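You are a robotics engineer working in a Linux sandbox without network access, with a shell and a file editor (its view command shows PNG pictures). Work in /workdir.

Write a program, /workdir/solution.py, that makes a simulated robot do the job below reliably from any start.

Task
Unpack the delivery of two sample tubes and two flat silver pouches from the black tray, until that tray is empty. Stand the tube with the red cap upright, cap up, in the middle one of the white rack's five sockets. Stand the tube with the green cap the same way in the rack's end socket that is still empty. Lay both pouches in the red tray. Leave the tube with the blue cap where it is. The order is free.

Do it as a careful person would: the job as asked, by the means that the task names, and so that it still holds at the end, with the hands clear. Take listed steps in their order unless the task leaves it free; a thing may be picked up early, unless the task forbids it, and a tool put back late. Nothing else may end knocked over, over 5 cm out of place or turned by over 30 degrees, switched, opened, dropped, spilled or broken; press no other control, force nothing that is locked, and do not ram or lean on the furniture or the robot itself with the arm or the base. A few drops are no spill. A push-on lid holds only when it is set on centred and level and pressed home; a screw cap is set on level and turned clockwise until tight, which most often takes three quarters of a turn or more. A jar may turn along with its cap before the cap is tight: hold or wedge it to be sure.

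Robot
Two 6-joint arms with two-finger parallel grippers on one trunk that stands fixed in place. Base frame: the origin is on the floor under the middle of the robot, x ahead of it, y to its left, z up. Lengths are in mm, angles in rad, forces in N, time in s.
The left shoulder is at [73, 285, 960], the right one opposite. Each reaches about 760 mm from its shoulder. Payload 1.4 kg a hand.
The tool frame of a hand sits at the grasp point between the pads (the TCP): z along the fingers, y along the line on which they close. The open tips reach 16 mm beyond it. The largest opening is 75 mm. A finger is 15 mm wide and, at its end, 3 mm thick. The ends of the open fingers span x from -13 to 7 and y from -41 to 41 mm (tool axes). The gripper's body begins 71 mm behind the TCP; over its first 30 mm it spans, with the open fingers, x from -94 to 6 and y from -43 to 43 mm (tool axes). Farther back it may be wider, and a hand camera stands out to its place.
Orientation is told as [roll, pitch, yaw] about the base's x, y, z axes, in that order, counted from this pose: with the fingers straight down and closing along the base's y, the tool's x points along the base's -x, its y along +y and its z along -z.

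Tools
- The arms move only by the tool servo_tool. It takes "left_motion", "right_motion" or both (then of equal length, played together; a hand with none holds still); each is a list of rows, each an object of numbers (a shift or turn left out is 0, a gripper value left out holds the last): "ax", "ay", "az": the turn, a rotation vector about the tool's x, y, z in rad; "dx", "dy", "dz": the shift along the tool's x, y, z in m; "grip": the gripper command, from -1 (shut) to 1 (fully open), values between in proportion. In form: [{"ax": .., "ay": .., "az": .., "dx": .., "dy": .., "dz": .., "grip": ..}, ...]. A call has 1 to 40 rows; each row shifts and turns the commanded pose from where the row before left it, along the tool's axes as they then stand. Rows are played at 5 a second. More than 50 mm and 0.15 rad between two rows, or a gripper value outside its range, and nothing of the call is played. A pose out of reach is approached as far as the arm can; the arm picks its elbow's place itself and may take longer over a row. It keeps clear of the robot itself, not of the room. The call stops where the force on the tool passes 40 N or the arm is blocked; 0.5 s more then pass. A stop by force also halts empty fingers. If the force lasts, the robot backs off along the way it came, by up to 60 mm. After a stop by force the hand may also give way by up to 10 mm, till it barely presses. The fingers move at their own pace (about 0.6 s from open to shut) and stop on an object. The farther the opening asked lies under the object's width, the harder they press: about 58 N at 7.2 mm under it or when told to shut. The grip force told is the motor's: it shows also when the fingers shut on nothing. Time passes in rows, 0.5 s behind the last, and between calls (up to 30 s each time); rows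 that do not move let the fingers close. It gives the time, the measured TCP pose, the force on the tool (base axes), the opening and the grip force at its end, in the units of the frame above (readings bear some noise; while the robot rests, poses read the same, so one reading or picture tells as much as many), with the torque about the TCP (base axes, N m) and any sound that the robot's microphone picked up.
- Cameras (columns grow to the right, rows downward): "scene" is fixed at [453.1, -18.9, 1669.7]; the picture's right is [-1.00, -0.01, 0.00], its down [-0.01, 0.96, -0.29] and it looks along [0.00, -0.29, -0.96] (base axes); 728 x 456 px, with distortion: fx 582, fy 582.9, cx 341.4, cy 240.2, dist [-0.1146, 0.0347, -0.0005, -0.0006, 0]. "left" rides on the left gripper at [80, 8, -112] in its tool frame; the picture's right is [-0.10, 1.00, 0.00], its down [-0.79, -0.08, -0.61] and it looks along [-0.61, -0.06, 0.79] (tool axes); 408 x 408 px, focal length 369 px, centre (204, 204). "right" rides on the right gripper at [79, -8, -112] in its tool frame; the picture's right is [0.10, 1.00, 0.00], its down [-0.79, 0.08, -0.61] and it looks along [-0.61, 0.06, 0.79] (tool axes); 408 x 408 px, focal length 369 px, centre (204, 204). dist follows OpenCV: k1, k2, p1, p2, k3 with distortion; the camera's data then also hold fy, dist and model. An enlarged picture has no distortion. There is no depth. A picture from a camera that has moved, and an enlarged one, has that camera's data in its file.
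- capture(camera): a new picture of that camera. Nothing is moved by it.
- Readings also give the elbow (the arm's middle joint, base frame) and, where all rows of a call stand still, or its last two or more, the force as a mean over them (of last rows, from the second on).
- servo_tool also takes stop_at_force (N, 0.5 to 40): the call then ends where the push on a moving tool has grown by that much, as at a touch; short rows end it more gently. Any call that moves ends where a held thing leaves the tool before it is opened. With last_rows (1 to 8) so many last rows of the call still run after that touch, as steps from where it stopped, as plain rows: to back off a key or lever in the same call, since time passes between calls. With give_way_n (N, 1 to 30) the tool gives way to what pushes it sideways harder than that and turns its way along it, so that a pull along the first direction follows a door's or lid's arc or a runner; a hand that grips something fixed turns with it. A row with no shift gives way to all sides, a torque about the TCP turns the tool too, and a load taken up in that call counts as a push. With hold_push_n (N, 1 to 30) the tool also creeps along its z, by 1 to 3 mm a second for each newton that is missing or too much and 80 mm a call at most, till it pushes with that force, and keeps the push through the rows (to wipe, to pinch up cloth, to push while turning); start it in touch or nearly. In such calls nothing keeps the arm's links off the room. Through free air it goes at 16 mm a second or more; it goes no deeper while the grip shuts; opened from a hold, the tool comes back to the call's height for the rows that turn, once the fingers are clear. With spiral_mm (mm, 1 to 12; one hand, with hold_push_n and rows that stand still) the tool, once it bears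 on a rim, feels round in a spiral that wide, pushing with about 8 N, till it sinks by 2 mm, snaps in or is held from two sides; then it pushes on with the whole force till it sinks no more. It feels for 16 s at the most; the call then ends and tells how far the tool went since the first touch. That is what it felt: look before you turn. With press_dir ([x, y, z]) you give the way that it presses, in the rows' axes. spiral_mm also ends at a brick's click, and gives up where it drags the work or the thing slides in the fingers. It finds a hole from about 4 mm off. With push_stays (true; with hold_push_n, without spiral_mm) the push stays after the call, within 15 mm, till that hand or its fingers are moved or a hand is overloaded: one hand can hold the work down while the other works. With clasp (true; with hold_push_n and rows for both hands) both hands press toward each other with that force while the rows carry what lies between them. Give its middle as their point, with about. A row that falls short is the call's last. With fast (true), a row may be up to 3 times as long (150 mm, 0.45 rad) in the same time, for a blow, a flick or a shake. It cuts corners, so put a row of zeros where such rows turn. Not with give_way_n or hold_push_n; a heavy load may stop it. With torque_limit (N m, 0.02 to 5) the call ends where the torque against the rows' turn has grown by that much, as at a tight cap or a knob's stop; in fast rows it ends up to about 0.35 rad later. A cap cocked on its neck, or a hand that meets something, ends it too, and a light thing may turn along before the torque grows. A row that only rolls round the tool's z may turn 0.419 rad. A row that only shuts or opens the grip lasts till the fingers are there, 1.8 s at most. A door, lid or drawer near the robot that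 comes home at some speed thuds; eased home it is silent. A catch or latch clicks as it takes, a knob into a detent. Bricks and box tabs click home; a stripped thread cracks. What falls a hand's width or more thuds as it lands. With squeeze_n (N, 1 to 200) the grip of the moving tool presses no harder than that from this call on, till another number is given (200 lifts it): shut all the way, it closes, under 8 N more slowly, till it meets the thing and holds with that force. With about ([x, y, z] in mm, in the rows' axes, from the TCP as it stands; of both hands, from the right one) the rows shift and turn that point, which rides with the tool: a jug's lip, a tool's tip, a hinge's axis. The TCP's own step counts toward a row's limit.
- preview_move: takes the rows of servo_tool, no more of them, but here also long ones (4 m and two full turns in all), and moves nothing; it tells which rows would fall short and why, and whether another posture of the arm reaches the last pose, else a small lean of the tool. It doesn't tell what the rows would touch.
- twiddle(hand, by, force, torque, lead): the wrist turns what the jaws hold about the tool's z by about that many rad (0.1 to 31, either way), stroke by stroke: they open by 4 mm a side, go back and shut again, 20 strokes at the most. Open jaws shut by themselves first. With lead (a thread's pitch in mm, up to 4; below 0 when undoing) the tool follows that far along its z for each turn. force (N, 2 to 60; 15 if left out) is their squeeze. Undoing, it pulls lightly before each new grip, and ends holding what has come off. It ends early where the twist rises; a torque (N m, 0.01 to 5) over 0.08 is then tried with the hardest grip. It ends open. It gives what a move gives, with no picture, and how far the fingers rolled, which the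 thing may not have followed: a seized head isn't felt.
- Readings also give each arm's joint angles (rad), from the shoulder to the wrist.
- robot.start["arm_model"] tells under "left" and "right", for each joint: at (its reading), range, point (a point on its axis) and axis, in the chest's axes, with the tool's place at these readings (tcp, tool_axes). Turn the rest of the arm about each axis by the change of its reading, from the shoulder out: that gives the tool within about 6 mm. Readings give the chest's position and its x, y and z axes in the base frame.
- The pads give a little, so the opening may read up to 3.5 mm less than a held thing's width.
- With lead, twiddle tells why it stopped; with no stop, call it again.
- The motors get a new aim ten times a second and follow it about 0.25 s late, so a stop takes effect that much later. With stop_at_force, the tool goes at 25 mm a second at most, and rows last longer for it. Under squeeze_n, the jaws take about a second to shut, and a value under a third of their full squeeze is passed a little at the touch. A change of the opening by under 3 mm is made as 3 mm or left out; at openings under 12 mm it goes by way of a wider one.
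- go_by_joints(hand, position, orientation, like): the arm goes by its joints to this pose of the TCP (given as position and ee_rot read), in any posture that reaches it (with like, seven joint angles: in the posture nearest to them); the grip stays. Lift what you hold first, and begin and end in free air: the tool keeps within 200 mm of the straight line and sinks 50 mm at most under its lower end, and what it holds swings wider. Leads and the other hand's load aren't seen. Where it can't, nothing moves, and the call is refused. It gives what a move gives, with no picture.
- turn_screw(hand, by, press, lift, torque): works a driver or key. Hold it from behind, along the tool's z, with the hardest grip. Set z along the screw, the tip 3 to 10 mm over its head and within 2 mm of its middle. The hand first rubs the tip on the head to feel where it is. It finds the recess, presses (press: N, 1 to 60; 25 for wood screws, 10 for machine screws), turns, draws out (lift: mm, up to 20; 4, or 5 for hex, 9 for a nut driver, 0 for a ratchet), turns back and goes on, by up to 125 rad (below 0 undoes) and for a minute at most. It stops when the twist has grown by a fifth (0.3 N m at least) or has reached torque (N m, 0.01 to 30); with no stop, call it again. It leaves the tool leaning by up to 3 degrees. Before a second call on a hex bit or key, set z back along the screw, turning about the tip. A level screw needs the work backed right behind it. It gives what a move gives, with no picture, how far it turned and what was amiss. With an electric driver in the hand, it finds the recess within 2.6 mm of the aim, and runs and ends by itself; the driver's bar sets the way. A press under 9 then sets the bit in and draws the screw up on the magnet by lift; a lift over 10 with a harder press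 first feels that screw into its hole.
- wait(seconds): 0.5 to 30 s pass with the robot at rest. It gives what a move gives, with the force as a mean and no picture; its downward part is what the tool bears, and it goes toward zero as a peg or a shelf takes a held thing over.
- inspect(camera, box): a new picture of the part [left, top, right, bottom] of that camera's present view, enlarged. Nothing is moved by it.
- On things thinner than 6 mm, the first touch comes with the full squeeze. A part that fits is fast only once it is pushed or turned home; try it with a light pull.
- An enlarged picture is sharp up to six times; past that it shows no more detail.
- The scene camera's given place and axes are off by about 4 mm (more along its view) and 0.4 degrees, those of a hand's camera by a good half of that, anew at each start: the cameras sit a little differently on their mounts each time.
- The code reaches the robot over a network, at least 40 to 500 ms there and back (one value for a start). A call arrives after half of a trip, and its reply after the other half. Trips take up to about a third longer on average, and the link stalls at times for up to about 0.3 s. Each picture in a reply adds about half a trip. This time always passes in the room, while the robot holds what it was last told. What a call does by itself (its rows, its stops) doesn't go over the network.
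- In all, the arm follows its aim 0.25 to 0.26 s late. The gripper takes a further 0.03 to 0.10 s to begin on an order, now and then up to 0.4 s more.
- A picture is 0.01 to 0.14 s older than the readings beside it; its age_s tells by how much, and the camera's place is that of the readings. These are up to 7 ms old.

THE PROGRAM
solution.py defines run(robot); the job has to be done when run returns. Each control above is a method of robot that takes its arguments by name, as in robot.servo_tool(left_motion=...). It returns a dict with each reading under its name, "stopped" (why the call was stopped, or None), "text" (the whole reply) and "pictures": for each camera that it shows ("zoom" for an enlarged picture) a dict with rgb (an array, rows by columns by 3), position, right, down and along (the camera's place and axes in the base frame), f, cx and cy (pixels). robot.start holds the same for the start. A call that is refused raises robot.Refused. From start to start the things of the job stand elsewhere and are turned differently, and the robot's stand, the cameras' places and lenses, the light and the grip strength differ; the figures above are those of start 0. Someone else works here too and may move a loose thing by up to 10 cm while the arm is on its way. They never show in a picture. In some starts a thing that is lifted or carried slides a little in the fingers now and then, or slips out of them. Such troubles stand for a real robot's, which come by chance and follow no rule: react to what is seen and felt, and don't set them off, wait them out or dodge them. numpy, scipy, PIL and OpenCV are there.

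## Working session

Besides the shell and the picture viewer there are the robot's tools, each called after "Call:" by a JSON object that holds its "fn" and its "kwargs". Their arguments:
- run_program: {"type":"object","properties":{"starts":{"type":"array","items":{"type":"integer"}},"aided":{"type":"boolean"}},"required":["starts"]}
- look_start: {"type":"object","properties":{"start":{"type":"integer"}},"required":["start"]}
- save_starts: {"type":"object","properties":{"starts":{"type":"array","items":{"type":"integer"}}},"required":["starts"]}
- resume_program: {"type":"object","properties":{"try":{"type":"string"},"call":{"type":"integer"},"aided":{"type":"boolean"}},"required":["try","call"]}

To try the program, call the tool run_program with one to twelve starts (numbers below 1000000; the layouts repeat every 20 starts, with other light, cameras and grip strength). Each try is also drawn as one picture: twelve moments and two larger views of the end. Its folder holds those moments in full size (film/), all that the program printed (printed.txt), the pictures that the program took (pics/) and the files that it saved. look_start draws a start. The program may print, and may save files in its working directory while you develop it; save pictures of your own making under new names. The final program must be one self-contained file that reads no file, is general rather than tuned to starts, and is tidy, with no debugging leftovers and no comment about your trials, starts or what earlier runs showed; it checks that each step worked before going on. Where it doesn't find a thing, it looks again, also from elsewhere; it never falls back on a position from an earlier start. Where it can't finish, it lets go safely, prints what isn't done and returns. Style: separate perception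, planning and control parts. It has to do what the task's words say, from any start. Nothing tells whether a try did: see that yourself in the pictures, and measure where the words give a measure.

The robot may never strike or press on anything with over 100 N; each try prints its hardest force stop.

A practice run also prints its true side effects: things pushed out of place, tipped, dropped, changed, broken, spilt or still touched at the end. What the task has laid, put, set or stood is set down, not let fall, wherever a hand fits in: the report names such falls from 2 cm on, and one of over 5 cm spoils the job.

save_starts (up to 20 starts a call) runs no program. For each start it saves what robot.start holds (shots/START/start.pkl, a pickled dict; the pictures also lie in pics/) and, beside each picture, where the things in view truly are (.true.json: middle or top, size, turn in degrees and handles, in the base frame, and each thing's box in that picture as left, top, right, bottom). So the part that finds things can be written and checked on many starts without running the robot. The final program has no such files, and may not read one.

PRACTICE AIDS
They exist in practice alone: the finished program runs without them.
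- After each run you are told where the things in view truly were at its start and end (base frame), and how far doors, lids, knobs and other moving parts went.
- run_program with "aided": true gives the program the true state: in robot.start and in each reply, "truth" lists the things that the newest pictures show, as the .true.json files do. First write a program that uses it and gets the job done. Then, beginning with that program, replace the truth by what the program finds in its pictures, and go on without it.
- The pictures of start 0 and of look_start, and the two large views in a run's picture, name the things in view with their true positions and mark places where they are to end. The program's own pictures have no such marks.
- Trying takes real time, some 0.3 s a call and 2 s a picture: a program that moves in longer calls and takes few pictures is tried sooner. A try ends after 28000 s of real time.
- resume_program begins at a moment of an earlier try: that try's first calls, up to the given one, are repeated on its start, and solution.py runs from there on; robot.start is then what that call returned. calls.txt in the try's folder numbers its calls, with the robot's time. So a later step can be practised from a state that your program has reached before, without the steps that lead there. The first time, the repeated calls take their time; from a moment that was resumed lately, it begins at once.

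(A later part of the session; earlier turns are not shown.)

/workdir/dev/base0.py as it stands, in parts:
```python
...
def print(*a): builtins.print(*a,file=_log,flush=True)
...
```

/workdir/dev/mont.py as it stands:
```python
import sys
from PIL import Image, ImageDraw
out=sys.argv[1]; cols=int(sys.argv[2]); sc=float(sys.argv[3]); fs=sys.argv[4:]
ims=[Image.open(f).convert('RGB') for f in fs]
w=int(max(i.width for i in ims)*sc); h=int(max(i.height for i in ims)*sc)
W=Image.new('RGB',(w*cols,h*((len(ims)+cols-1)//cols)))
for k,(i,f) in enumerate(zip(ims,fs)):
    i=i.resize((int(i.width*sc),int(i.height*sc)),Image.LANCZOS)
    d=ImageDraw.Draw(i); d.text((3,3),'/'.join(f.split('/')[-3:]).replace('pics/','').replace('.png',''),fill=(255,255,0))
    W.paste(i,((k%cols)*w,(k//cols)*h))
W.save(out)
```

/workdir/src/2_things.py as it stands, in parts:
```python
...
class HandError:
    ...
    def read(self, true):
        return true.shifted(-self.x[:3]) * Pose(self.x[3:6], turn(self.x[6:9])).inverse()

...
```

View /tmp/m.png

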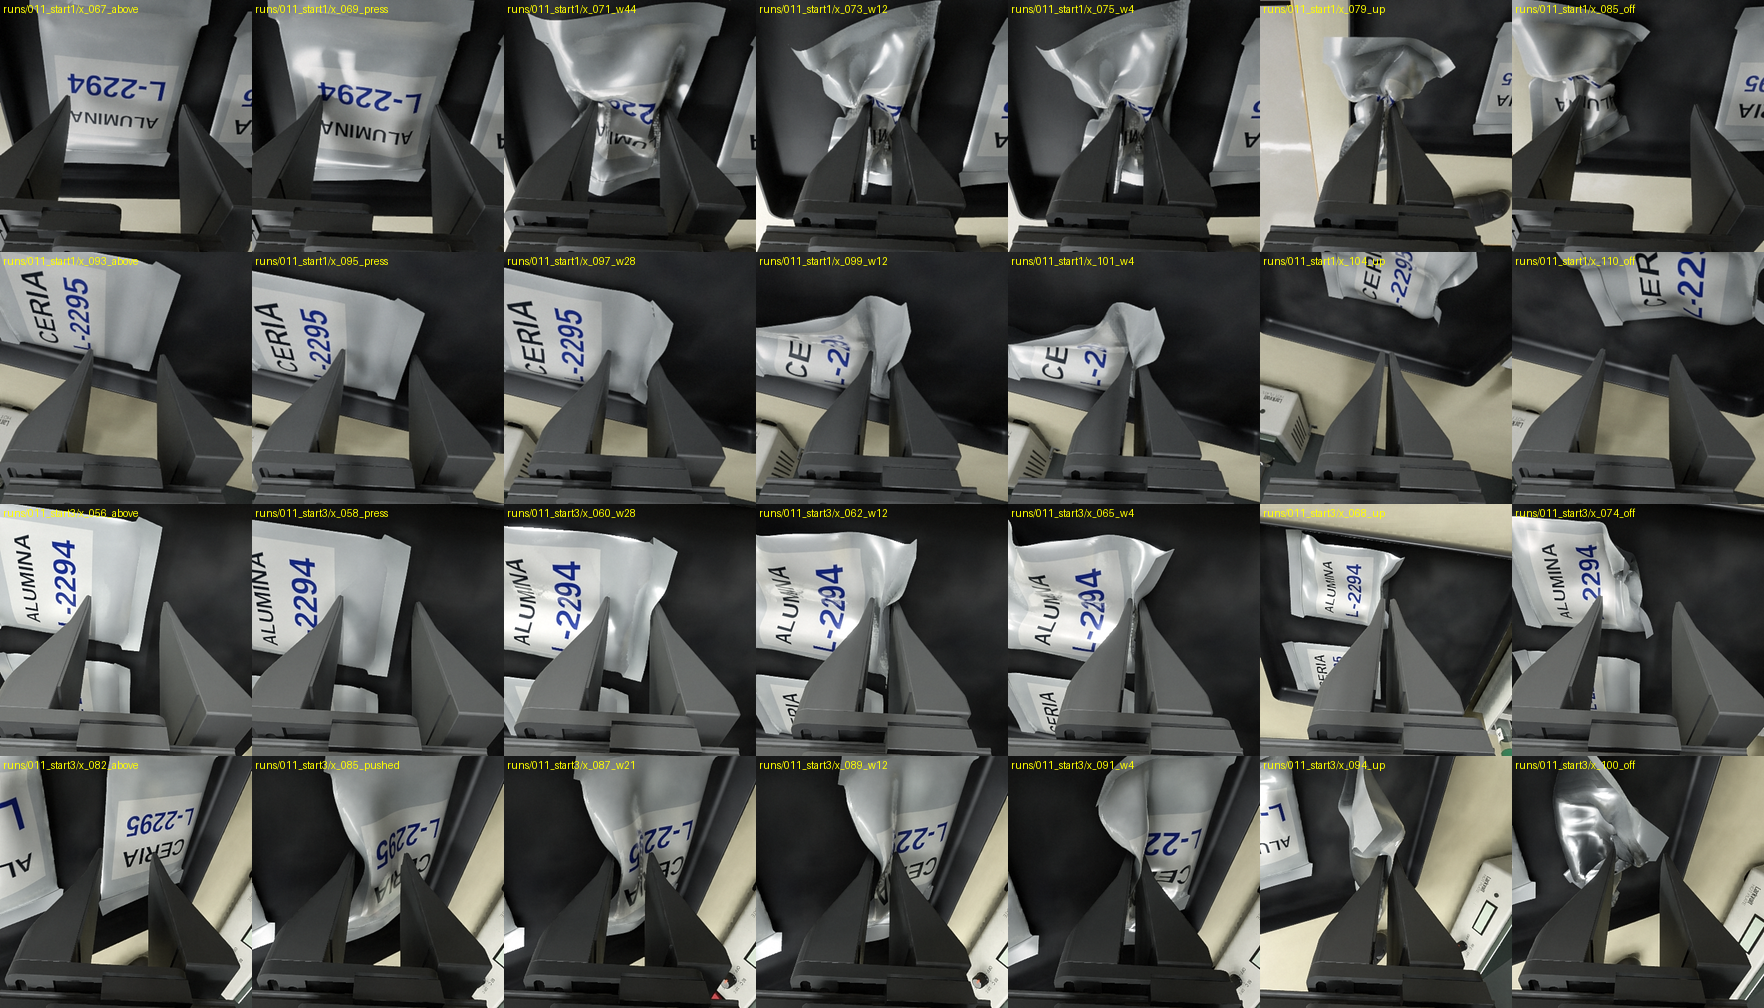

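```bash
cd /workdir && python3 dev/mont.py /tmp/m.png 5 0.6 runs/011_start0/pics/*zoom*.png runs/011_start3/pics/*zoom*.png runs/011_start5/pics/*zoom*.png runs/011_start6/pics/*zoom*.png runs/011_start1/pics/*zoom*.png; python3 -c "
from PIL import Image; print(Image.open('/tmp/m.png').size)"; python3 dev/mont.py /tmp/m2.png 4 1.1 runs/011_start3/x_08[257]* runs/011_start3/x_091*; sed -n '/#34/,$p' runs/011_start2/log.txt | grep -a -v glance | cut -c1-150 | head -14
```

```text
(2180, 542)
[50s #34]    mv r 3 aim [ 575.9 -306.7  857.9] off [0.3 0.9 4. ] tilt 18.81 F [ 0.1 -0.5  1.4] w 21.00 g 21.40 
[50s #34] over [-0.4  0.1  5.5]
[52s #35]    mv r 5 aim [ 576.3 -306.8  838.4] off [ 1.5  1.1 15.9] tilt 19.38 F [ 6.  -0.5  6.7] w 21.00 g 21.00 
[52s #35] in [ 1.9  0.3 -2.2]
[54s #36]    mv r 7 aim [ 576.6 -305.9  886.4] off [0.5 1.  1.3] tilt 18.87 F [-0.8, -0.6, -0.9] w 21.00 g 21.60 
[54s #37] held held=<[25.7  2.4 69.5] yaw162.7 z[-18.4   1.7 -54.2]>
[56s #38]    mv r 5 aim [ 576.7 -305.7  863.4] off [0.  0.7 2.7] tilt 18.86 F [1.3 0.2 0.1] w 21.00 g 20.90 
[56s #39] held held=<[25.7  2.4 69.5] yaw162.7 z[-18.4   1.7 -54.2]>
[56s #39] high [0.  0.8 9.5]
[58s #40]    mv r 3 aim [ 576.7 -306.4  858.7] off [-0.8  0.3  2.8] tilt 18.88 F [-3.1  0.3 -0.4] w 21.00 g 21.30 
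[58s #40] over [-0.8 -0.5  5.1]
[60s #41]    mv r 5 aim [ 577.6 -306.   839.6] off [ 1.7 -0.3 14.2] tilt 19.68 F [-4.8  0.9  4.2] w 21.00 g 21.30 
[60s #41] in [ 3.7 -0.6 -2.7]
[62s #42]    mv r 7 aim [ 576.7 -305.7  886.4] off [-1.1  1.  -2.6] tilt 18.60 F [-3.3 -0.3 -1.2] w 21.00 g 21.40 
```

View /tmp/m.png

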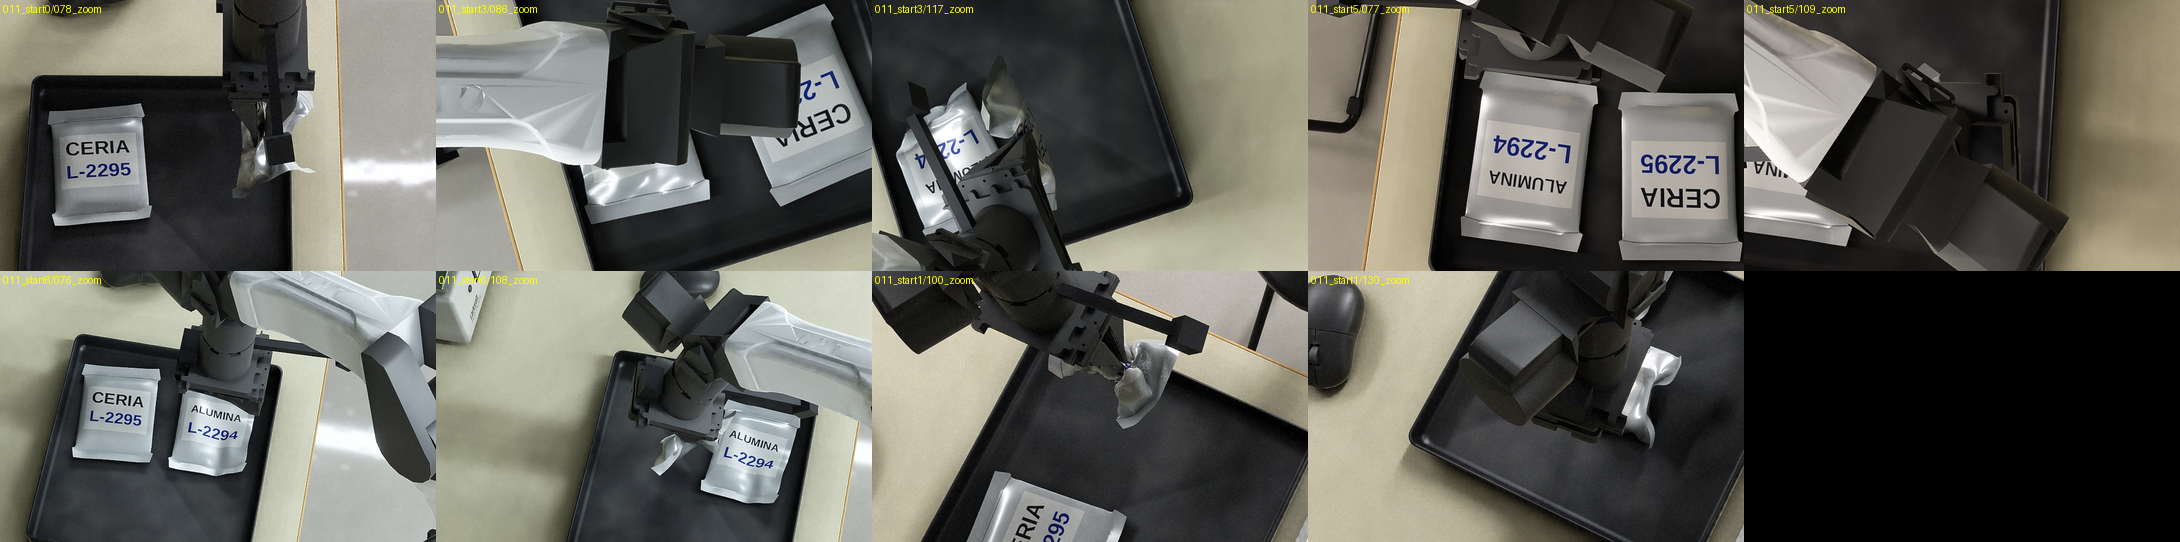

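View /tmp/m2.png

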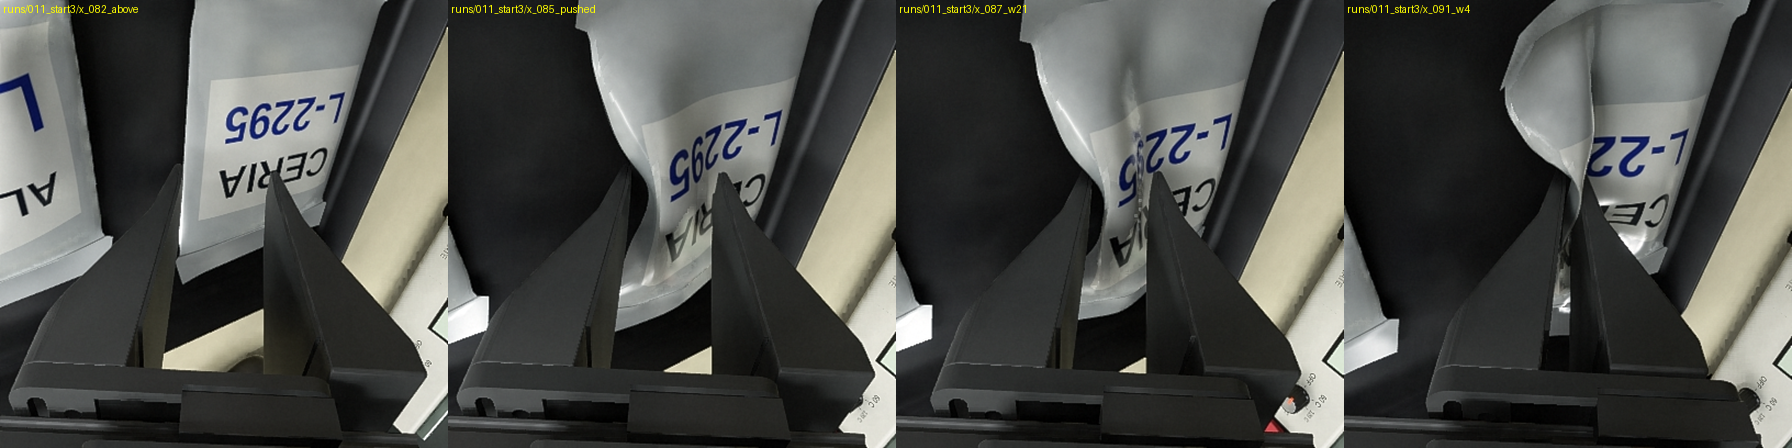

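```bash
mkdir -p /workdir/sim && cd /workdir/sim && cat > slab.py <<'E'
"""My own rough model of a soft pouch and the two fingers (mm, degrees outside)."""
import mujoco, numpy as np, cv2
def build(nx=5, ny=7, E=4000, mass=0.03, mu=1.2, muf=0.8, gap=20, selfc='auto', internal='false', long=False, nu=0.3, damp=0.003, walls=None, off=(0,0)):
    W, L = (0.138, 0.099) if long else (0.099, 0.138)
    if long: nx, ny = ny, nx
    fing = lambda s: f'''<body name="f{s}"><joint name="f{s}" type="slide" axis="{s} 0 0" damping="60" armature="0.3"/>
      <geom type="box" size="0.0015 0.0075 0.02" pos="{s*0.0015} 0 0.02" friction="{mu}" priority="2" mass="0.02" contype="2" conaffinity="1" solref="0.004 1" condim="3"/>
      <geom type="mesh" mesh="w{s}" friction="{muf}" priority="2" mass="0.02" contype="2" conaffinity="1" solref="0.004 1"/></body>'''
    wedge = lambda s: f'<mesh name="w{s}" vertex="' + ' '.join(f'{s*x} {y} {z}' for x, z in ((0.001, 0.003), (0.003, 0.003), (0.001, 0.08), (0.028, 0.08)) for y in (-0.007, 0.007)) + '"/>'
    walls = walls or [W / 2 + 0.0025 + gap / 1000]
    wx = ''.join(f'<geom type="box" size="0.004 0.2 0.012" pos="{w + np.sign(w) * 0.004} 0 0.012" friction="{muf}" priority="1" solref="0.004 1"/>' for w in walls)
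    xml = f'''<mujoco><option timestep="0.001" integrator="implicitfast" cone="elliptic" impratio="5" solver="CG" iterations="40" tolerance="1e-7"/><asset>{wedge(1)}{wedge(-1)}</asset><worldbody>
    <geom type="plane" size="1 1 1" friction="{muf}" priority="1" solref="0.004 1"/>{wx}
    <body name="hand" gravcomp="1"><joint name="x" type="slide" axis="1 0 0" damping="100"/><joint name="y" type="slide" axis="0 1 0" damping="100"/><joint name="z" type="slide" axis="0 0 1" damping="40"/>
      <joint name="t" axis="0 -1 0" damping="1" armature="0.01"/><inertial pos="0 0 0" mass="0.5" diaginertia="1e-3 1e-3 1e-3"/>{fing(1)}{fing(-1)}</body>
    <flexcomp name="p" type="grid" count="{nx} {ny} 2" spacing="{W/(nx-1)} {L/(ny-1)} 0.007" pos="{off[0]/1000} {off[1]/1000} 0.006" radius="0.0025" dim="3" mass="{mass}">
      <contact selfcollide="{selfc}" internal="{internal}" solref="0.004 1" condim="3" friction="0.8"/><elasticity young="{E}" poisson="{nu}" damping="{damp}"/></flexcomp>
    </worldbody><actuator><position joint="x" kp="3000"/><position joint="y" kp="3000"/><position joint="z" kp="1000"/><position joint="t" kp="50"/>
      <position joint="f1" kp="16000" forcerange="-30 30"/><position joint="f-1" kp="16000" forcerange="-30 30"/></actuator></mujoco>'''
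    m = mujoco.MjModel.from_xml_string(xml); m.nx_ny = None if False else None
    return m
class Sim:
    def __init__(s, **kw):
        s.kw = kw; s.m = _build(**kw); s.d = mujoco.MjData(s.m); s.frames = []; s.state = None
        mujoco.mj_forward(s.m, s.d); s.el = s.m.flex_elem.reshape(-1, 4); s.v0 = s.vols(); s.ed = s.m.flex_edge
    def vols(s):
        p = s.d.flexvert_xpos[s.el]; return np.linalg.det(p[:, 1:] - p[:, :1])
    def inverted(s): return int((s.vols() / s.v0 < 0).sum())
    @property
    def verts(s): return s.d.flexvert_xpos * 1000
    def ctrl(s, x, z, th, w, ref):
        """ref 'low': (x, z) is the lower/outer finger's lowest corner; 'mid': between the tips."""
        t = np.radians(th); r = (w / 2 + 3) if ref == 'low' else 0
        return np.array([(x + r * np.cos(t)) / 1000, 0, (z + r * np.sin(t)) / 1000, t, w / 2000, w / 2000])
    def put(s, x, z, th, w, ref='low'):
        s.state = np.array([x, z, th, w], float); s.ref = ref; c = s.ctrl(*s.state, ref); s.d.qpos[:6] = c; s.d.ctrl[:] = c; mujoco.mj_step(s.m, s.d, 100)
    def go(s, T, x=None, z=None, th=None, w=None, shot=True):
        a = s.state; b = np.array([v if v is not None else o for v, o in zip((x, z, th, w), a)], float); n = int(T * 200)
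        for i in range(n):
            s.d.ctrl[:] = s.ctrl(*(a + (b - a) * (i + 1) / n), s.ref); mujoco.mj_step(s.m, s.d, 5)
        mujoco.mj_step(s.m, s.d, 200); s.state = b
        if shot: s.frames.append(s.draw())
    @property
    def grip(s): return -s.d.actuator_force[4:6].mean()
    def draw(s):
        im = np.full((300, 240, 3), 255, 'u1'); v = s.verts; cx = s.kw.get('cx', 0)
        side = lambda p: (int((120 + (p[0] - cx)) * 16), int((150 - p[2]) * 16)); top = lambda p: (int((120 + (p[0] - cx)) * 16), int((228 - p[1]) * 16))
        cv2.line(im, (0, 150), (240, 150), (0, 0, 0))
        for g in range(s.m.ngeom):
            if s.m.geom_type[g] == 6:
                c = np.array([[a, b, e] for a in (-1, 1) for b in (-1, 1) for e in (-1, 1)]) * s.m.geom_size[g] @ s.d.geom_xmat[g].reshape(3, 3).T + s.d.geom_xpos[g]
                for f in (side, top) if s.m.geom_bodyid[g] else (side,): cv2.fillConvexPoly(im, cv2.convexHull(np.array([f(p * 1000) for p in c])), (200, 120, 0) if s.m.geom_bodyid[g] else (90, 90, 90), 16, 4)
        for a, b in s.ed:
            if a % 2 == b % 2:
                mid = abs(s.m.body_pos[s.m.flex_vertbodyid[[a, b]], 1] - s.kw.get('off', (0, 0))[1] / 1000).max() < 0.013
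                if a % 2: cv2.line(im, top(v[a]), top(v[b]), (0, 0, 200), 1, 16, 4)
                cv2.line(im, side(v[a]), side(v[b]), ((0, 0, 220) if a % 2 else (0, 150, 0)) if mid else (200, 200, 200), 1, 16, 4)
        cv2.putText(im, f'g{s.grip:.1f} inv{s.inverted()} z{v[:,2].mean():.0f}', (3, 14), 0, .45, (0, 0, 0)); return im
def _build(cx=0, **kw): return build(**kw)
def sheet(rows, path='/tmp/m.png', sc=1.0):
    n = max(map(len, rows)); cv2.imwrite(path, cv2.resize(np.vstack([np.hstack(r + [r[0] * 0 + 255] * (n - len(r))) for r in rows]), None, fx=sc, fy=sc, interpolation=cv2.INTER_AREA))
E
sed -i 's/; m.nx_ny = None if False else None//' slab.py
cat > a1.py <<'E'
from slab import *; import time
rows=[]
for kw in (dict(), dict(E=10000,mu=2.0,selfc='none')):
    t=time.time(); s=Sim(**kw); s.put(0,20,0,75,'mid'); s.go(.6,z=-1); s.go(1,w=44); s.go(1,w=12); s.go(.4,w=3.5); s.go(1.5,z=100); s.go(1.5,z=12,shot=False); s.go(1,w=75,shot=False); s.go(.6,z=80); rows.append(s.frames); print(time.time()-t)
    s=Sim(**kw); s.put(-60,-1,35,30); s.go(2,x=-15); s.go(.6,w=21); s.go(.6,w=12); s.go(.4,w=3.5);  s.go(1.5,z=110); rows.append(s.frames)
sheet(rows)
E
python3 a1.py
```

```text
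14.59175992012024
6.892717123031616WARNING: Nan, Inf or huge value in QACC at DOF 0. The simulation is unstable. Time = 0.0070.

WARNING: Nan, Inf or huge value in QACC at DOF 0. The simulation is unstable. Time = 0.0070.

WARNING: Nan, Inf or huge value in QACC at DOF 12. The simulation is unstable. Time = 0.0060.

WARNING: Nan, Inf or huge value in QACC at DOF 14. The simulation is unstable. Time = 0.0060.
```

View /tmp/m.png

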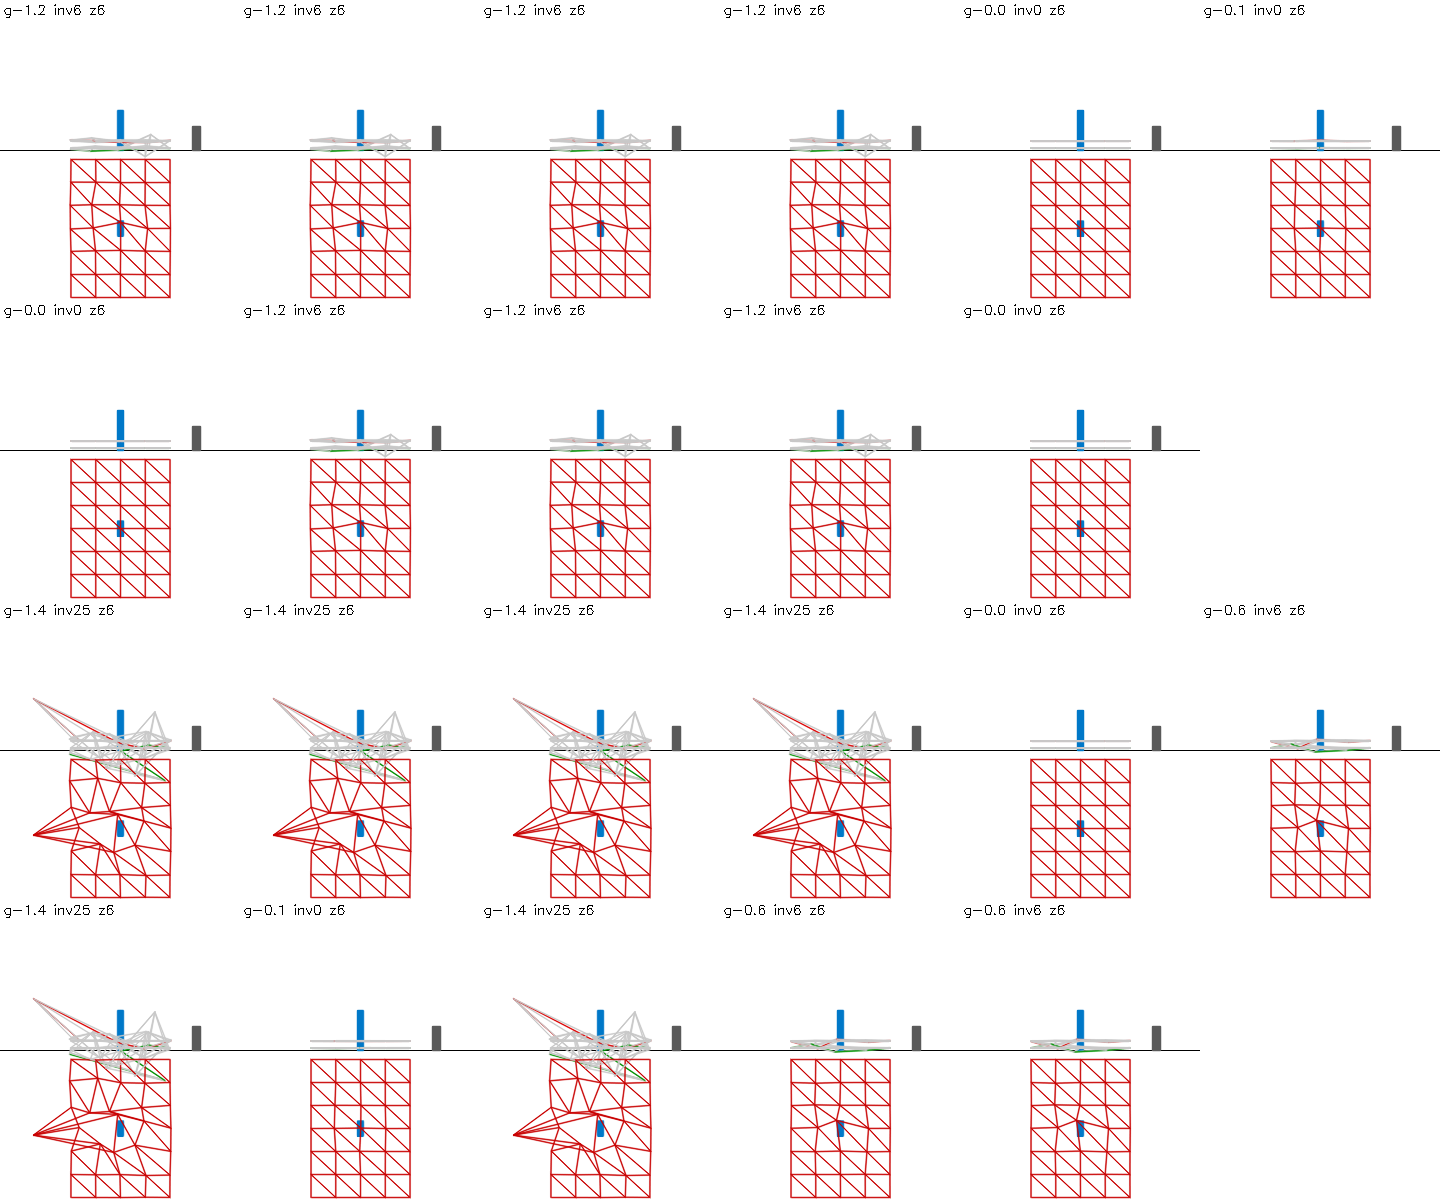

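```bash
cd /workdir/sim && cat > a0.py <<'E'
from slab import *; import time
for E in (1000,2000,4000,10000):
  for mass in (0.03,0.08):
    for damp in (0.0002,0.001):
        s=Sim(E=E,mass=mass,damp=damp); t=time.time(); s.put(0,20,0,50,'mid'); out=[]
        for z in (8,6,5):
            s.go(.3,z=z,shot=False); out.append(round(float(1000*(s.d.qpos[2]-s.d.ctrl[2])),2))
        print(E,mass,damp,'t',round(s.d.time,2),out,s.inverted(),round(time.time()-t,1))
E
python3 a0.py 2>&1 | grep -v -E "WARN|^$"
```

```text
1000 0.03 0.0002 t 1.6 [1.06, 2.06, 2.51] 0 0.8
1000 0.03 0.001 t 1.6 [1.06, 2.06, 2.51] 0 0.8
1000 0.08 0.0002 t 1.6 [1.49, 2.91, 3.61] 0 0.8
1000 0.08 0.001 t 1.6 [1.49, 2.91, 3.61] 0 0.7
2000 0.03 0.0002 t 1.6 [1.19, 2.26, 2.69] 0 0.7
2000 0.03 0.001 t 1.6 [1.19, 2.26, 2.69] 0 0.8
2000 0.08 0.0002 t 1.6 [1.67, 3.13, 3.82] 0 0.7
2000 0.08 0.001 t 1.6 [1.67, 3.13, 3.81] 0 0.7
4000 0.03 0.0002 t 1.6 [1.48, 2.38, 2.89] 0 0.7
4000 0.03 0.001 t 0.01 [-0.0, 0.06, 4.36] 25 2.9
4000 0.08 0.0002 t 1.6 [1.89, 3.22, 3.95] 0 0.7
4000 0.08 0.001 t 1.6 [1.89, 3.22, 3.95] 0 0.7
10000 0.03 0.0002 t 0.0 [0.02, 0.02, 0.02] 0 3.9
10000 0.03 0.001 t 0.0 [0.0, 0.0, 0.0] 0 3.6
10000 0.08 0.0002 t 1.6 [2.51, 3.9, 4.53] 0 0.7
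10000 0.08 0.001 t 0.0 [0.13, 0.13, 0.01] 0 3.5
```

```bash
cd /workdir/sim && sed -i 's/damp=0.003/damp=0.0003/; s/mass=0.03, mu/mass=0.04, mu/' slab.py && sed -i "s/dict(E=10000,mu=2.0,selfc='none')/dict(E=2000,mu=2.0,selfc='none')/" a1.py && python3 a1.py
```

```text
4.580027341842651
1.430657148361206
```

View /tmp/m.png

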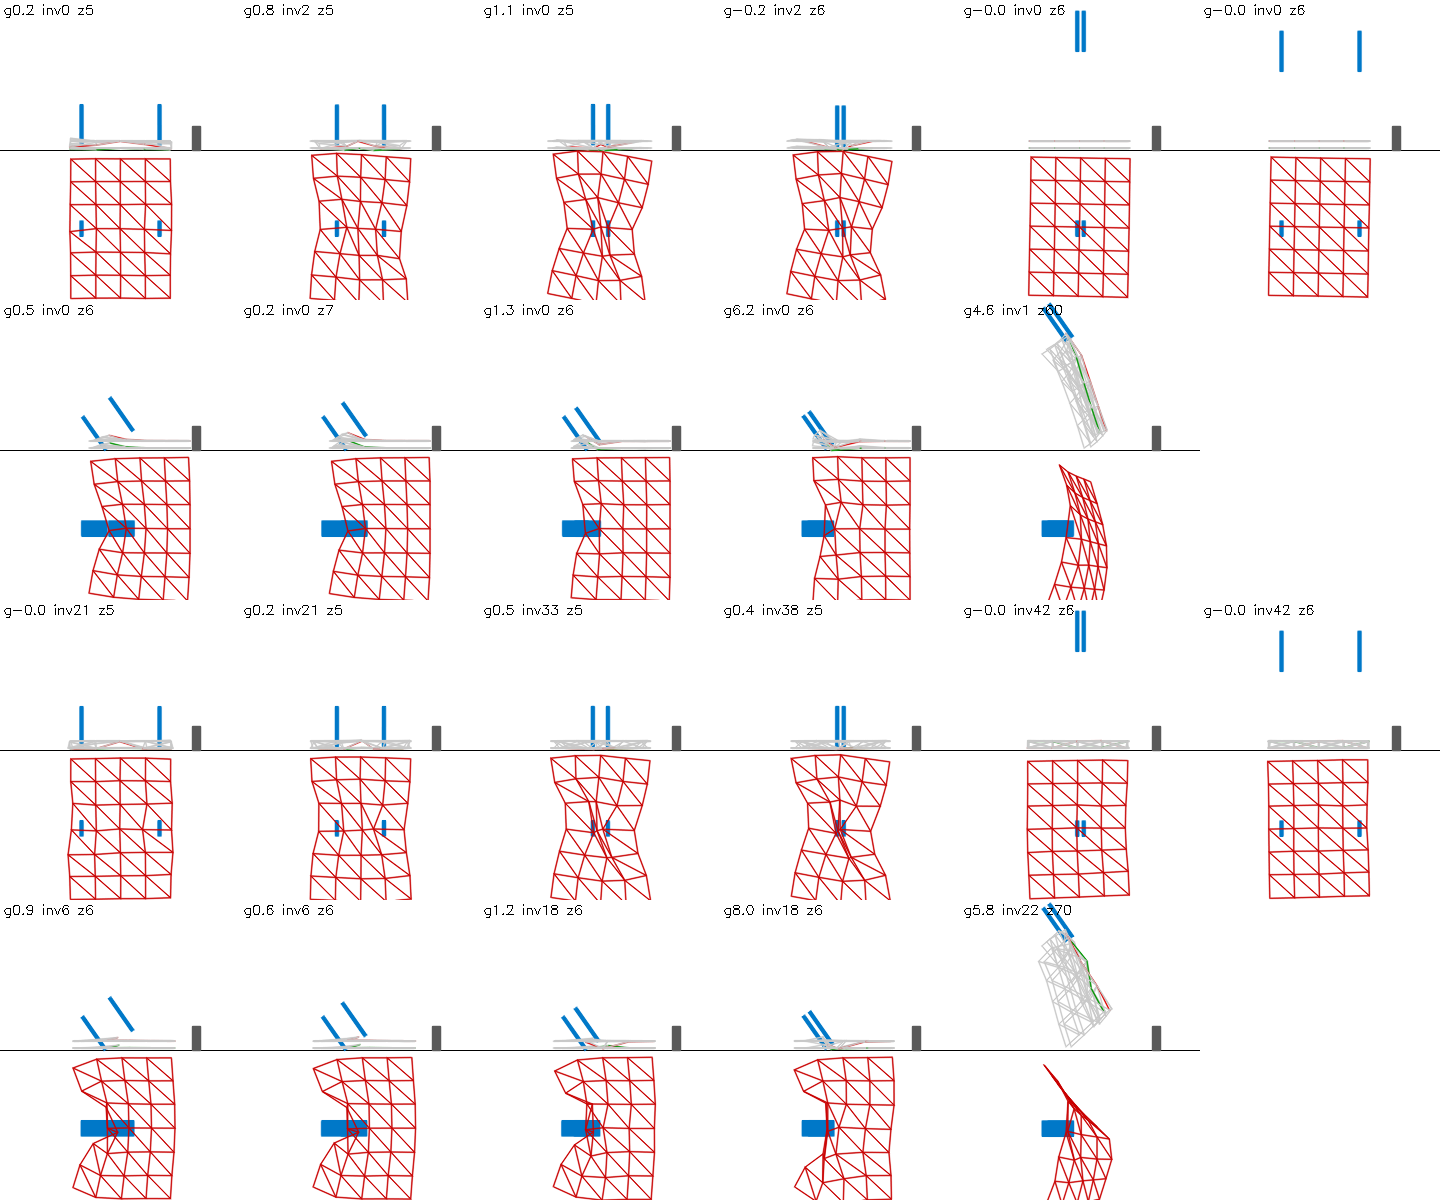

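```bash
cd /workdir/sim && python3 - <<'E'
s=open('slab.py').read()
s=s.replace('walls=None,','walls=None, dt=0.0005, sr=0.004,').replace('timestep="0.001"','timestep="{dt}"').replace('solref="0.004 1"','solref="{sr} 1"')
s=s.replace("mujoco.mj_step(s.m, s.d, 100)","s.step(0.1)").replace("mujoco.mj_step(s.m, s.d, 5)","s.step(0.005)").replace("mujoco.mj_step(s.m, s.d, 200)","s.step(0.2)")
s=s.replace("    def vols(s):","    def step(s, T): mujoco.mj_step(s.m, s.d, int(round(T / s.m.opt.timestep)))\n    def vols(s):")
open('slab.py','w').write(s)
E
cat > a2.py <<'E'
from slab import *; import time, itertools
from multiprocessing import Pool
def one(kw):
    out=[]
    s=Sim(long=True,**kw); s.put(0,20,0,50,'mid'); s.go(.3,z=5.5,shot=False); out.append('press %.1f'%(1000*(s.d.qpos[2]-s.d.ctrl[2])))
    if s.d.time<.55: return kw,['unstable'],None
    fr=[]
    for long in (True,False):
        s=Sim(long=long,**kw); s.put(0,20,0,75,'mid'); s.go(.4,z=-1,shot=False)
        for w in (43,12,3.5): s.go(.7,w=w,shot=w>4); out.append('w%.0f g%.1f z%.0f'%(1000*s.d.qpos[4:6].sum(),s.grip,s.verts[:,2].mean()-6))
        s.go(1,z=100); out.append('up %.0f |'%(s.verts[:,2].mean()-100)); fr+=s.frames
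    return kw,out,fr
K=[dict(E=E,mass=m,selfc=c,nx=n[0],ny=n[1],damp=0.0001,dt=0.00025 if E/m>5e5 else 0.0005,mu=1.5,muf=0.6) for E,m in ((4000,0.01),(15000,0.04),(15000,0.015)) for c in ('auto','none') for n in ((4,5),(5,7))]
rows=[]
with Pool(2) as p:
    for kw,out,fr in p.imap(one,K):
        print(kw['E'],kw['mass'],kw['selfc'],kw['nx'],' '.join(out))
        if fr: rows.append(fr)
sheet([a+b for a,b in zip(rows[::2],rows[1::2])],sc=.6)
E
time python3 a2.py 2>&1 | grep -v -E "WARN|^$"
```

```text
4000 0.01 auto 4 press 2.1 w43 g0.5 z-1 w12 g0.7 z4 w4 g0.3 z-1 up -94 | w43 g0.4 z-1 w12 g0.4 z-0 w4 g0.1 z1 up -94 |
4000 0.01 auto 5 press 1.4 w43 g0.4 z-0 w12 g0.5 z-0 w4 g0.0 z-1 up -94 | w43 g0.4 z-1 w12 g0.8 z-0 w4 g0.1 z-0 up -94 |
4000 0.01 none 4 press 2.1 w43 g0.5 z-1 w12 g0.1 z1 w3 g-0.1 z1 up -93 | w43 g0.3 z0 w12 g0.8 z0 w4 g0.2 z0 up -94 |
4000 0.01 none 5 press 1.4 w43 g0.4 z0 w12 g1.2 z0 w4 g3.3 z-0 up -36 | w43 g0.3 z0 w12 g1.2 z1 w4 g0.2 z1 up -93 |
15000 0.04 auto 4 press 4.4 w43 g2.0 z-0 w12 g0.5 z-0 w4 g0.5 z-0 up -94 | w43 g1.0 z-1 w12 g1.2 z-0 w4 g0.0 z-0 up -94 |
15000 0.04 auto 5 press 3.8 w43 g0.5 z-0 w12 g0.2 z-0 w3 g-0.3 z-0 up -94 | w43 g1.2 z-1 w12 g0.5 z-0 w3 g-0.3 z-0 up -94 |
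15000 0.04 none 4 press 4.4 w43 g2.0 z-0 w12 g1.5 z-0 w3 g-0.4 z-0 up -94 | w43 g1.1 z-0 w12 g1.9 z0 w4 g1.3 z-0 up -94 |
15000 0.04 none 5 press 3.8 w43 g0.5 z-0 w12 g0.5 z0 w3 g-0.2 z0 up -94 | w43 g1.2 z0 w12 g0.7 z1 w4 g0.1 z1 up -93 |
15000 0.015 auto 4 press 3.0 w43 g1.3 z-1 w12 g-0.2 z-0 w4 g0.2 z-0 up -94 | w43 g0.8 z-1 w12 g0.7 z-0 w3 g-0.0 z-0 up -94 |
15000 0.015 auto 5 press 2.4 w43 g0.7 z-0 w12 g0.2 z-0 w3 g-0.0 z-0 up -94 | w43 g0.9 z-0 w12 g-0.1 z-0 w4 g0.0 z-0 up -94 |
15000 0.015 none 4 press 3.0 w43 g1.3 z-1 w12 g-0.2 z-0 w4 g0.2 z-0 up -94 | w43 g0.8 z-1 w12 g0.7 z-0 w3 g-0.0 z-0 up -94 |
15000 0.015 none 5 press 2.4 w43 g0.7 z-0 w12 g0.2 z-0 w3 g-0.1 z-0 up -94 | w43 g0.9 z-0 w12 g-0.0 z-0 w3 g-0.0 z-0 up -94 |
real	0m37.865s
user	1m12.482s
sys	0m0.193s
```

View /tmp/m.png

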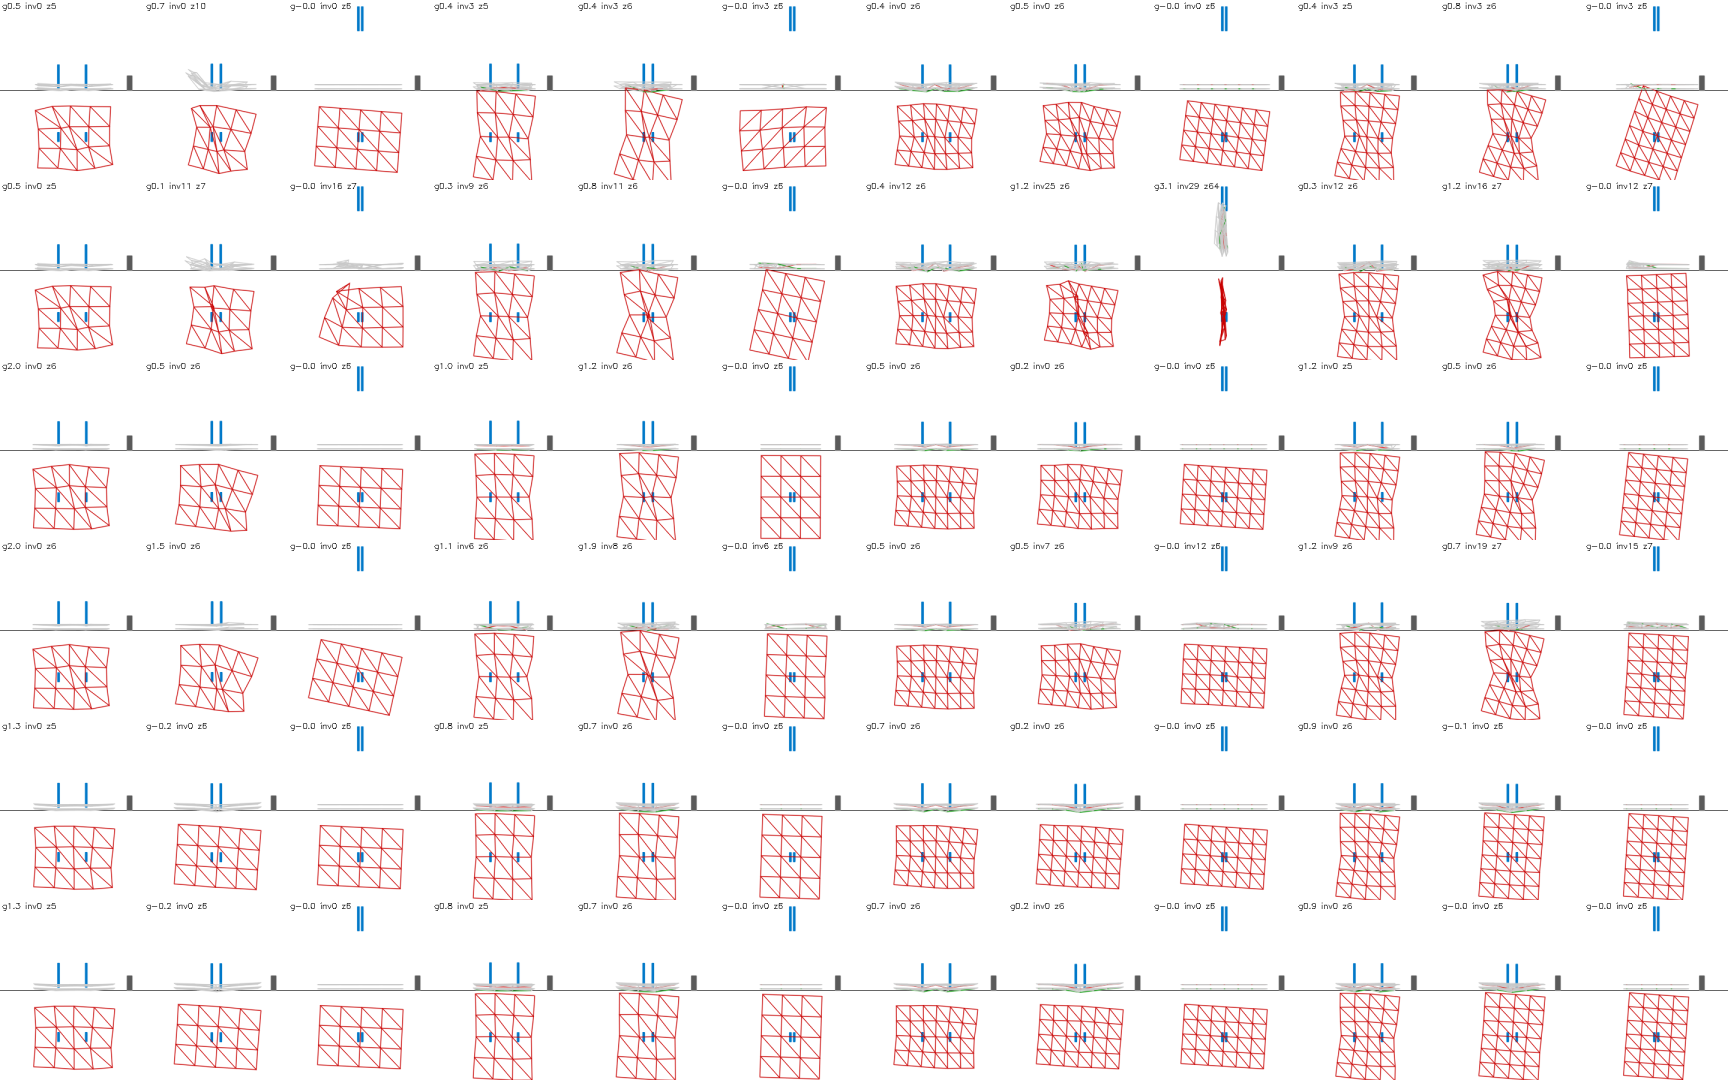

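```bash
cd /workdir/sim && python3 - <<'E'
s=open('slab.py').read()
s=s.replace('walls=None,','walls=None, kind="solid", er=0.01, B=1e5,')
s=s.replace("    xml = f'''<mujoco>","""    mat = {'solid': f'<elasticity young="{E}" poisson="{nu}" damping="{damp}"/>', 'lattice': f'<edge equality="true" solref="{er} 1" damping="0.01"/>',
           'shell': f'<edge equality="true" solref="{er} 1" damping="0.01"/><elasticity young="{B}" poisson="0" thickness="0.001" elastic2d="bend" damping="0.0001"/>'}[kind]
    xml = f'''<mujoco>""")
s=s.replace('<elasticity young="{E}" poisson="{nu}" damping="{damp}"/></flexcomp>','{mat}</flexcomp>')
s=s.replace('type="grid"','type="{"box" if kind == "shell" else "grid"}"').replace('dim="3" mass','dim="{2 if kind == "shell" else 3}" mass')
s=s.replace("s.el = s.m.flex_elem.reshape(-1, 4);","s.el = s.m.flex_elem.reshape(-1, 4) if s.m.flex_dim[0] == 3 else np.array([[0, 1, 2, 5]]); s.up = s.d.flexvert_xpos[:, 2] > 0.006;")
s=s.replace("if a % 2 == b % 2:","if s.up[a] == s.up[b]:").replace("if a % 2:","if s.up[a]:").replace("if a % 2 else","if s.up[a] else")
open('slab.py','w').write(s)
s=open('a2.py').read()
i=s.index('K=[')
s=s[:i]+'''K=[dict(kind=k,er=er,B=B,selfc=c,nx=n[0],ny=n[1],mass=0.04,dt=0.001,mu=1.5,muf=0.6) for k,er,B in (('shell',0.004,3e4),('shell',0.01,3e5),('lattice',0.02,0),('lattice',0.01,0)) for c in ('auto','none') for n in ((4,5),(5,7))]
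with Pool(2) as p:
    for kw,out,fr in p.imap(one,K): print(kw['kind'],kw['er'],kw['B'],kw['selfc'],kw['nx'],' '.join(out))
'''
open('a3.py','w').write(s)
E
time python3 a3.py 2>&1 | grep -v -E "WARN|^$"
```

```text
/workdir/sim/slab.py:31: RuntimeWarning: divide by zero encountered in divide
  def inverted(s): return int((s.vols() / s.v0 < 0).sum())
/workdir/sim/slab.py:31: RuntimeWarning: divide by zero encountered in divide
  def inverted(s): return int((s.vols() / s.v0 < 0).sum())
shell 0.004 30000.0 auto 4 press -0.6 w43 g1.2 z2 w12 g1.2 z3 w5 g8.4 z3 up -12 | w43 g0.5 z-2 w12 g0.0 z-2 w4 g0.0 z-2 up -96 |
shell 0.004 30000.0 auto 5 press -0.6 w43 g0.1 z-0 w12 g0.5 z0 w4 g7.7 z0 up -25 | w43 g0.1 z0 w12 g0.7 z1 w5 g8.4 z1 up -15 |
shell 0.004 30000.0 none 4 press -0.6 w43 g1.2 z2 w12 g0.6 z4 w4 g2.9 z4 up -16 | w43 g0.6 z-2 w12 g0.0 z-2 w4 g0.0 z-2 up -96 |
shell 0.004 30000.0 none 5 press -0.6 w43 g0.1 z-0 w12 g0.3 z0 w4 g3.6 z0 up -26 | w43 g0.1 z0 w12 g0.6 z1 w4 g3.3 z1 up -20 |
shell 0.01 300000.0 auto 4 press -0.6 w43 g2.0 z4 w12 g1.2 z4 w4 g6.5 z5 up -3 | w43 g1.1 z-2 w12 g0.8 z-2 w4 g0.0 z-2 up -95 |
shell 0.01 300000.0 auto 5 press -0.6 w43 g0.1 z1 w12 g0.8 z2 w4 g4.3 z2 up -23 | w43 g0.1 z1 w12 g0.8 z3 w4 g6.6 z3 up -10 |
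shell 0.01 300000.0 none 4 press -0.6 w43 g1.4 z2 w12 g1.2 z3 w4 g2.7 z3 up -17 | w43 g1.1 z-2 w12 g0.8 z-2 w4 g0.0 z-2 up -96 |
shell 0.01 300000.0 none 5 press -0.6 w43 g0.1 z-1 w12 g0.4 z-0 w4 g3.5 z-0 up -28 | w43 g0.1 z-0 w12 g0.5 z1 w4 g3.5 z1 up -23 |
lattice 0.02 0 auto 4 press 2.9 w43 g1.6 z5 w12 g0.2 z4 w4 g0.4 z2 up -94 | w43 g1.3 z1 w12 g1.4 z-0 w4 g0.1 z4 up -94 |
lattice 0.02 0 auto 5 press 2.5 w43 g0.3 z2 w13 g5.0 z1 w5 g14.2 z1 up -29 | w43 g0.5 z1 w13 g5.6 z3 w5 g13.2 z3 up -18 |
lattice 0.02 0 none 4 press 0.3 w43 g0.6 z-2 w12 g0.5 z-2 w4 g0.1 z-2 up -94 | w43 g0.8 z-1 w12 g1.4 z-2 w4 g0.3 z-2 up -94 |
lattice 0.02 0 none 5 press 0.5 w43 g0.1 z0 w12 g1.0 z1 w5 g8.1 z1 up -22 | w43 g0.1 z0 w12 g1.2 z2 w4 g7.9 z2 up -15 |
lattice 0.01 0 auto 4 press 3.0 w43 g0.3 z2 w12 g-0.4 z-0 w4 g0.4 z0 up -94 | w43 g0.7 z-1 w12 g0.4 z1 w3 g-0.0 z3 up -94 |
lattice 0.01 0 auto 5 press 2.8 w43 g0.9 z-0 w12 g-0.1 z-0 w3 g-0.2 z-0 up -94 | w43 g1.4 z1 w12 g-0.2 z1 w3 g-0.2 z-0 up -94 |
lattice 0.01 0 none 4 press 2.7 w43 g0.4 z-1 w12 g0.1 z-1 w4 g0.1 z-1 up -94 | w43 g0.9 z0 w12 g0.2 z-1 w3 g-0.0 z-1 up -94 |
lattice 0.01 0 none 5 press 1.1 w43 g0.2 z1 w12 g1.5 z2 w5 g8.2 z2 up -21 | w43 g0.4 z1 w12 g1.4 z5 w5 g10.6 z5 up -4 |
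real	0m35.842s
user	1m7.557s
sys	0m0.141s
```

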